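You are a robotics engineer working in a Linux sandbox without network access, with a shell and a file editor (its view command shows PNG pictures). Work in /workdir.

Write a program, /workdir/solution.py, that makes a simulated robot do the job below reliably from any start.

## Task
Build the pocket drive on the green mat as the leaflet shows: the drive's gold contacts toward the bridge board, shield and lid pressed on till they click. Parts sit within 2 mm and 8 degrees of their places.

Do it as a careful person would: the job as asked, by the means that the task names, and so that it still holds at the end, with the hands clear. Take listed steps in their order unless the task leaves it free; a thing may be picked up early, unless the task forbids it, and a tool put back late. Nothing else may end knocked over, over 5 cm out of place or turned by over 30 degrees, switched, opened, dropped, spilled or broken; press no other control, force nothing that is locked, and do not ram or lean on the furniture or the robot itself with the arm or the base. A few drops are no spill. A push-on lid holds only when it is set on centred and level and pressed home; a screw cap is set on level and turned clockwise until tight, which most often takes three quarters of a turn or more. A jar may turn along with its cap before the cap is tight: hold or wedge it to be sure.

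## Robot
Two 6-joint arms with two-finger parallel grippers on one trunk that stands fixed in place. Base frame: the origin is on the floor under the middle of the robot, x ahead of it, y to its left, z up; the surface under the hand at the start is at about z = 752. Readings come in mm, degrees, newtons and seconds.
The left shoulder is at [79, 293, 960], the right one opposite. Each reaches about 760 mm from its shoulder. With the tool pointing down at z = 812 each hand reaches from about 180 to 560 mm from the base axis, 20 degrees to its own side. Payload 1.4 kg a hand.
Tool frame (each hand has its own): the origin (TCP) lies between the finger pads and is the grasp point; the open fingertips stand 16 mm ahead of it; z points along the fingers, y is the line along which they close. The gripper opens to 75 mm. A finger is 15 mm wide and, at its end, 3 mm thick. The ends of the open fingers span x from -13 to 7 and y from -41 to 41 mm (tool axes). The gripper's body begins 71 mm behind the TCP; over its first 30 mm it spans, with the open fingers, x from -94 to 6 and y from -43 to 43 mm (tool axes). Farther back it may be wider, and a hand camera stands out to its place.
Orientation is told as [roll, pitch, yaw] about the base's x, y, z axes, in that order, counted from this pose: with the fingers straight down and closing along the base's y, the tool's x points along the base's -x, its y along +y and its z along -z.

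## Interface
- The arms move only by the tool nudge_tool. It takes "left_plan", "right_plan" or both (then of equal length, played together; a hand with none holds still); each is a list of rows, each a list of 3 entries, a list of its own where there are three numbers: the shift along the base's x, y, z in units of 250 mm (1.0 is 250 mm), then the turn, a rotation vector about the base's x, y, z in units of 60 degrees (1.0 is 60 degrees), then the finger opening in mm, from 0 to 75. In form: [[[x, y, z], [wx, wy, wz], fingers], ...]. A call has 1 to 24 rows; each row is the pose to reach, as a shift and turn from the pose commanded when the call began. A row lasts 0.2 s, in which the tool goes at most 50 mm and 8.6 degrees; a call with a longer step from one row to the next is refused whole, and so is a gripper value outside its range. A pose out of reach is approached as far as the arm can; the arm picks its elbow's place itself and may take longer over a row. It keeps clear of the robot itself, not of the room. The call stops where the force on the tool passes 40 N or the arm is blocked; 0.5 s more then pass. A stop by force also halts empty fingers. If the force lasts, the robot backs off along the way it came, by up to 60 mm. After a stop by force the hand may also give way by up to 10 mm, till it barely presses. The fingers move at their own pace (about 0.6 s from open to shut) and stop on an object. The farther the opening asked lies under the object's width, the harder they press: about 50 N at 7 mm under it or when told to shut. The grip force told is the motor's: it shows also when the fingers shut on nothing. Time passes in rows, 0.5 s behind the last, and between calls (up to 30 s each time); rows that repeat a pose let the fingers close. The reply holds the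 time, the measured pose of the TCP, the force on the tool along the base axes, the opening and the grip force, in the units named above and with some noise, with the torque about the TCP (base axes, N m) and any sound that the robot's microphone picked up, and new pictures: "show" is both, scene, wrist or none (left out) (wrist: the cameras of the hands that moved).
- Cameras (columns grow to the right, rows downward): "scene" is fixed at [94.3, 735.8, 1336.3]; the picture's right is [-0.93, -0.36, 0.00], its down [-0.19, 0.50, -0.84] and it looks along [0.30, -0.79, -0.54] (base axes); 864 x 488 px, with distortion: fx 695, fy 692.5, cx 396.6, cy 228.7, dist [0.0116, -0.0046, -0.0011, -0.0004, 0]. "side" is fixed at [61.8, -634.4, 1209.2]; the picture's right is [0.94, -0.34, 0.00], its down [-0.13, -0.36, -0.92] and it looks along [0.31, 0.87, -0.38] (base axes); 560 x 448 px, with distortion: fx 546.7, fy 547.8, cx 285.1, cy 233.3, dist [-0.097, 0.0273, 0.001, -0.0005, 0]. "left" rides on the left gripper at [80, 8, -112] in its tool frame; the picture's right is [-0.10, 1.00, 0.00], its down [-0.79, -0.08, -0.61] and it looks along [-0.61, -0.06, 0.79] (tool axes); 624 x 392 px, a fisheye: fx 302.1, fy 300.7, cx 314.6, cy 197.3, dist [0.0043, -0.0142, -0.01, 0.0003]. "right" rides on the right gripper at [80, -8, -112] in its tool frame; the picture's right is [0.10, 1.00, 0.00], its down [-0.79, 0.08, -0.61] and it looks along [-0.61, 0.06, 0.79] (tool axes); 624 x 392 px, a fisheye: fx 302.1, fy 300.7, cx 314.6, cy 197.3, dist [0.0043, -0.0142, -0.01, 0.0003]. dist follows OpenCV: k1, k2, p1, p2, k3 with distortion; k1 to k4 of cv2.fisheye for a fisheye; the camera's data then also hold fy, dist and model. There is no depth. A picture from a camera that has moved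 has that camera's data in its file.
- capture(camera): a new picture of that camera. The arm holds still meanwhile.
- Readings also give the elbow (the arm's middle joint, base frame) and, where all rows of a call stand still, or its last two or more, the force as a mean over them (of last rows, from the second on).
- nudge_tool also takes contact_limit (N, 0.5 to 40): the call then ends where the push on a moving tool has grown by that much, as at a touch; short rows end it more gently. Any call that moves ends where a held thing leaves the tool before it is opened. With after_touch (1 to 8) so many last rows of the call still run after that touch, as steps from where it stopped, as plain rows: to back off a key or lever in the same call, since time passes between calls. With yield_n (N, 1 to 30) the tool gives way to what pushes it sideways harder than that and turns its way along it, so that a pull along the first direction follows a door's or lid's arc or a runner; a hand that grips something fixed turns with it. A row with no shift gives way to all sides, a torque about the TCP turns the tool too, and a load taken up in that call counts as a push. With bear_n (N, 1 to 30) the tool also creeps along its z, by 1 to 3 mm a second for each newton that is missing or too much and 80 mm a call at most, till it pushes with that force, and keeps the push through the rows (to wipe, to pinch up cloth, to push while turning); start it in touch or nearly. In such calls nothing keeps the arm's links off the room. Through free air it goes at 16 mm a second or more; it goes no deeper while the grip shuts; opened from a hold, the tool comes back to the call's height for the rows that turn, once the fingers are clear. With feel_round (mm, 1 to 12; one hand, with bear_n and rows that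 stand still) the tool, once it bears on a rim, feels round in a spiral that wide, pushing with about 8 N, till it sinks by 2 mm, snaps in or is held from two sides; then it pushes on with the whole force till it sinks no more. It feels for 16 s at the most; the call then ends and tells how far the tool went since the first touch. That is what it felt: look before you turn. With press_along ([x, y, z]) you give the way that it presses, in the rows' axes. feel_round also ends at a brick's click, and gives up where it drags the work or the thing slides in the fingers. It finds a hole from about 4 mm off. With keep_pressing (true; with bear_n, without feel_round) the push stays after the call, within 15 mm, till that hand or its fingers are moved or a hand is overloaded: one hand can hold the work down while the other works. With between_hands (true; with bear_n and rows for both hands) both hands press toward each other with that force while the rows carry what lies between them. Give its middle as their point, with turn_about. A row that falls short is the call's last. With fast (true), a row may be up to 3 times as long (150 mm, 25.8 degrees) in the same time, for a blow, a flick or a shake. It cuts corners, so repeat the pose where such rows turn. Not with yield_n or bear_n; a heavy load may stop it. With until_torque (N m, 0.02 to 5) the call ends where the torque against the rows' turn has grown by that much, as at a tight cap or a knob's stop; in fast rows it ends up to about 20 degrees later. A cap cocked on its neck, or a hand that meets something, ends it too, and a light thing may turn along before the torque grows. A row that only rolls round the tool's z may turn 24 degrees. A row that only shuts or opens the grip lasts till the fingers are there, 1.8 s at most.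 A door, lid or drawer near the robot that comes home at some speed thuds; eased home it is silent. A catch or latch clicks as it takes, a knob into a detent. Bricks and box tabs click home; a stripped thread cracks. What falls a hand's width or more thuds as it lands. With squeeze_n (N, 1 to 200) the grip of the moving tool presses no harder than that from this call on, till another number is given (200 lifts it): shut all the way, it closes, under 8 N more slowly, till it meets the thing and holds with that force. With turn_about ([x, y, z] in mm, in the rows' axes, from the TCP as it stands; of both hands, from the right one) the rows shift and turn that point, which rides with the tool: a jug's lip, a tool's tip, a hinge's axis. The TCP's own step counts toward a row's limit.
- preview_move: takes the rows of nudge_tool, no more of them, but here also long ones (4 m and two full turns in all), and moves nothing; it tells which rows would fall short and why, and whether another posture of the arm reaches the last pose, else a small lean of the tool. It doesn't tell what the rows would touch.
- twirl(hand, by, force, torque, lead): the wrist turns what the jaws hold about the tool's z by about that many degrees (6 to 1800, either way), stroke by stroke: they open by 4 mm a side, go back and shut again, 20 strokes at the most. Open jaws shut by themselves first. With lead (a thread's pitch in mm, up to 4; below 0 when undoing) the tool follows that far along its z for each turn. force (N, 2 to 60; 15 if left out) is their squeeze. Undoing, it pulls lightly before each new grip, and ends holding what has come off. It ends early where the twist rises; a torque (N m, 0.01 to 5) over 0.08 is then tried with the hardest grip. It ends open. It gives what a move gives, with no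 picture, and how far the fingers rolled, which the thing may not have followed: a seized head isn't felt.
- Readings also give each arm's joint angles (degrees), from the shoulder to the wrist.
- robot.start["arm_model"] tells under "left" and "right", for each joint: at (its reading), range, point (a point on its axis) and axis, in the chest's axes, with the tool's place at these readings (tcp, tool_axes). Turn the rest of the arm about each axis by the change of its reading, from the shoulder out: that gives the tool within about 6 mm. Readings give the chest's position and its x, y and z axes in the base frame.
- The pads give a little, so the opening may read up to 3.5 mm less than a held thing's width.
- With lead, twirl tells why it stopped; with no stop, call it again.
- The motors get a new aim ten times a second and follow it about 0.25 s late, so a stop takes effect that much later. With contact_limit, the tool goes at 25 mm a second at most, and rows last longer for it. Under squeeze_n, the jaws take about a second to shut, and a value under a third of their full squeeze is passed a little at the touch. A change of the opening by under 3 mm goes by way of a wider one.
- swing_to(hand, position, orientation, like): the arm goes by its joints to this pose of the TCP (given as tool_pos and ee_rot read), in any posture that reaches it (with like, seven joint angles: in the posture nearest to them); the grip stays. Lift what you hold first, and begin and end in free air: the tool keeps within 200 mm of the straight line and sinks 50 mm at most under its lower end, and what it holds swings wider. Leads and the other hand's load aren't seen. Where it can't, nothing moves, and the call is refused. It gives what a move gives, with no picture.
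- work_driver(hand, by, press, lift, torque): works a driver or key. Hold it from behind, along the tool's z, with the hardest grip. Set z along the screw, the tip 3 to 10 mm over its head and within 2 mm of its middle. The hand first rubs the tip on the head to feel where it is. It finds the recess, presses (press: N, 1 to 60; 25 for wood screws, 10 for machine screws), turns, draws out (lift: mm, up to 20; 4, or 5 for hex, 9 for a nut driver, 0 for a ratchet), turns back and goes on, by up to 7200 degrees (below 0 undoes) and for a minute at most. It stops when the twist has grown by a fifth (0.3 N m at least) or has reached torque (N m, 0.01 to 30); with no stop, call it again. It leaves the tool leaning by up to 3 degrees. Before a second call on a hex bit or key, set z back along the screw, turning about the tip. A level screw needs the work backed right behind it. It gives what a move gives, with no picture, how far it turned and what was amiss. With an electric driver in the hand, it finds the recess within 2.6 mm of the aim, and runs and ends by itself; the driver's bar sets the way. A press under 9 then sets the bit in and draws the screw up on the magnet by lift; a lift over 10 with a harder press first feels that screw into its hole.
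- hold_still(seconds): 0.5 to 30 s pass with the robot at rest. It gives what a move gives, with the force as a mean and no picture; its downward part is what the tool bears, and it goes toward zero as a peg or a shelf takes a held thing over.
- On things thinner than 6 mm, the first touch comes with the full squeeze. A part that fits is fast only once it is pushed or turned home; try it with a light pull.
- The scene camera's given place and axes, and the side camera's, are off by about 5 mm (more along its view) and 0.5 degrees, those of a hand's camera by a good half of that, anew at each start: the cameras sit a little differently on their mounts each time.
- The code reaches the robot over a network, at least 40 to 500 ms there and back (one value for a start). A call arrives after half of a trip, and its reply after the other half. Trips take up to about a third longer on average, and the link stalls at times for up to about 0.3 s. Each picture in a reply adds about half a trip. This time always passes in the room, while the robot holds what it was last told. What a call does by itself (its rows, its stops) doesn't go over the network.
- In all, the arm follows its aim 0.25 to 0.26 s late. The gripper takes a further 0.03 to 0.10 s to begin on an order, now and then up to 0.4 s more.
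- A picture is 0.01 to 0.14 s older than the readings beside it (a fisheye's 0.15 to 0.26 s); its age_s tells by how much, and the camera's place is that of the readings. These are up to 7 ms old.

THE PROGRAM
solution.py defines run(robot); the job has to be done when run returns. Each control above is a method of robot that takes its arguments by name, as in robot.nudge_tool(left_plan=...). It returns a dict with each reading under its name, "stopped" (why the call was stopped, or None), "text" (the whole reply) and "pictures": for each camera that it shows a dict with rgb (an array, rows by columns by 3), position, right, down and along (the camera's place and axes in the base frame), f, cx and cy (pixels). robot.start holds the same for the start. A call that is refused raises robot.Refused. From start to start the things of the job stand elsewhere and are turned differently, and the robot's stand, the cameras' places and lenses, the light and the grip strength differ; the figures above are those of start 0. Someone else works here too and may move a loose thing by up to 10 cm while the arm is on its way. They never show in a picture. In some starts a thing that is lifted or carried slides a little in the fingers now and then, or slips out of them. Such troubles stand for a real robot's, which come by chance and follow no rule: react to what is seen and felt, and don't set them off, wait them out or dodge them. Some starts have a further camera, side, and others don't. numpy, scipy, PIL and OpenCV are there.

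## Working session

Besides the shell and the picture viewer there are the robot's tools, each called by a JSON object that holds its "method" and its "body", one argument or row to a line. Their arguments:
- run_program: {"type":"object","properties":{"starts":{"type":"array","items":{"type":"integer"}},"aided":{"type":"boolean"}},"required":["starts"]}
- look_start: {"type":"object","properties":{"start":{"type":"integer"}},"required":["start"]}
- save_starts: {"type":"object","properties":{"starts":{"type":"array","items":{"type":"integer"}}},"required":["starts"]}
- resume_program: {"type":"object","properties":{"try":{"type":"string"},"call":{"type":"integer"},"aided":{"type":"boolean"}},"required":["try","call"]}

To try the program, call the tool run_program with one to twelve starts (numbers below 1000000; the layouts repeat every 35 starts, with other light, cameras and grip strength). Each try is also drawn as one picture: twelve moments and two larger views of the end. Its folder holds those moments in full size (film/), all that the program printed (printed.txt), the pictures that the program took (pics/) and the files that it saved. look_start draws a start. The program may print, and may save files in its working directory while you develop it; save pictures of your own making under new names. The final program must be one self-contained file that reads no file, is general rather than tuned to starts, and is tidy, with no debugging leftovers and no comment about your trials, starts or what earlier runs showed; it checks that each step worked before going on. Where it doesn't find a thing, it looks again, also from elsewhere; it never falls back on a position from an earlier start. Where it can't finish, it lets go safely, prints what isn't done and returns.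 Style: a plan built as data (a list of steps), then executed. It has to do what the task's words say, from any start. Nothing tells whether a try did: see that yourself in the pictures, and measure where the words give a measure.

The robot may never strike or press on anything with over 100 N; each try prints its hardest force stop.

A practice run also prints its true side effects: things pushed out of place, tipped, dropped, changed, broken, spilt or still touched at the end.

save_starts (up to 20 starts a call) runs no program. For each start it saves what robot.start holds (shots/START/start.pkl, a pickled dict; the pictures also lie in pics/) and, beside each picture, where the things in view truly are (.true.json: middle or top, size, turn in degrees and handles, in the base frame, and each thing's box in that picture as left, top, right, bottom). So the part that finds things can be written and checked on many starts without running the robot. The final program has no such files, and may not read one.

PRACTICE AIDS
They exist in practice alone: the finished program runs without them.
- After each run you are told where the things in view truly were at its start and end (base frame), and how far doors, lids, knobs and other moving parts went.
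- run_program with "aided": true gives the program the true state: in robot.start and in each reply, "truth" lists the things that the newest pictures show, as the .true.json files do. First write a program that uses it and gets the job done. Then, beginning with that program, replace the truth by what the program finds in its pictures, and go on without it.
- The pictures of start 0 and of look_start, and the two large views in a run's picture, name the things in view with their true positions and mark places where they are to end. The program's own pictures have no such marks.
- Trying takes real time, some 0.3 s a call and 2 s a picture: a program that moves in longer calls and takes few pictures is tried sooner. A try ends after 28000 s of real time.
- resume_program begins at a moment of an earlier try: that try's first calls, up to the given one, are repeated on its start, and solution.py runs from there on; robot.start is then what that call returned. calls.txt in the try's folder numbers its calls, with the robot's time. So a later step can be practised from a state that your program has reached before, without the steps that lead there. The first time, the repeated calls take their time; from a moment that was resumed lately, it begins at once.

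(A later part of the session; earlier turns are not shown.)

View /workdir/view/s1.png

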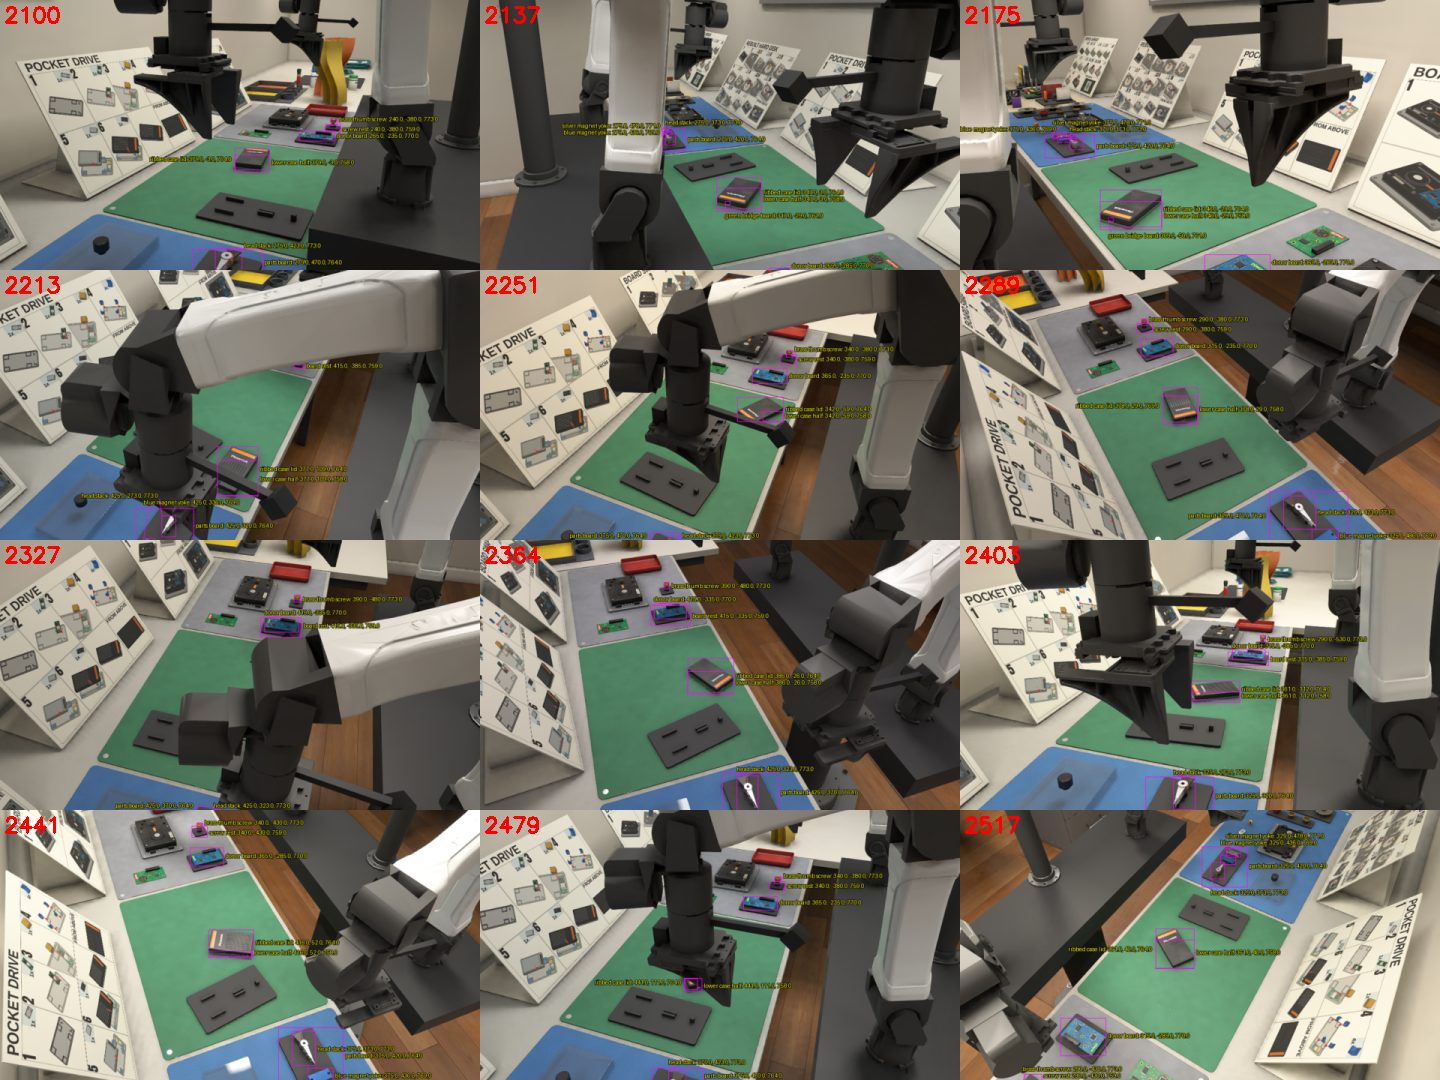

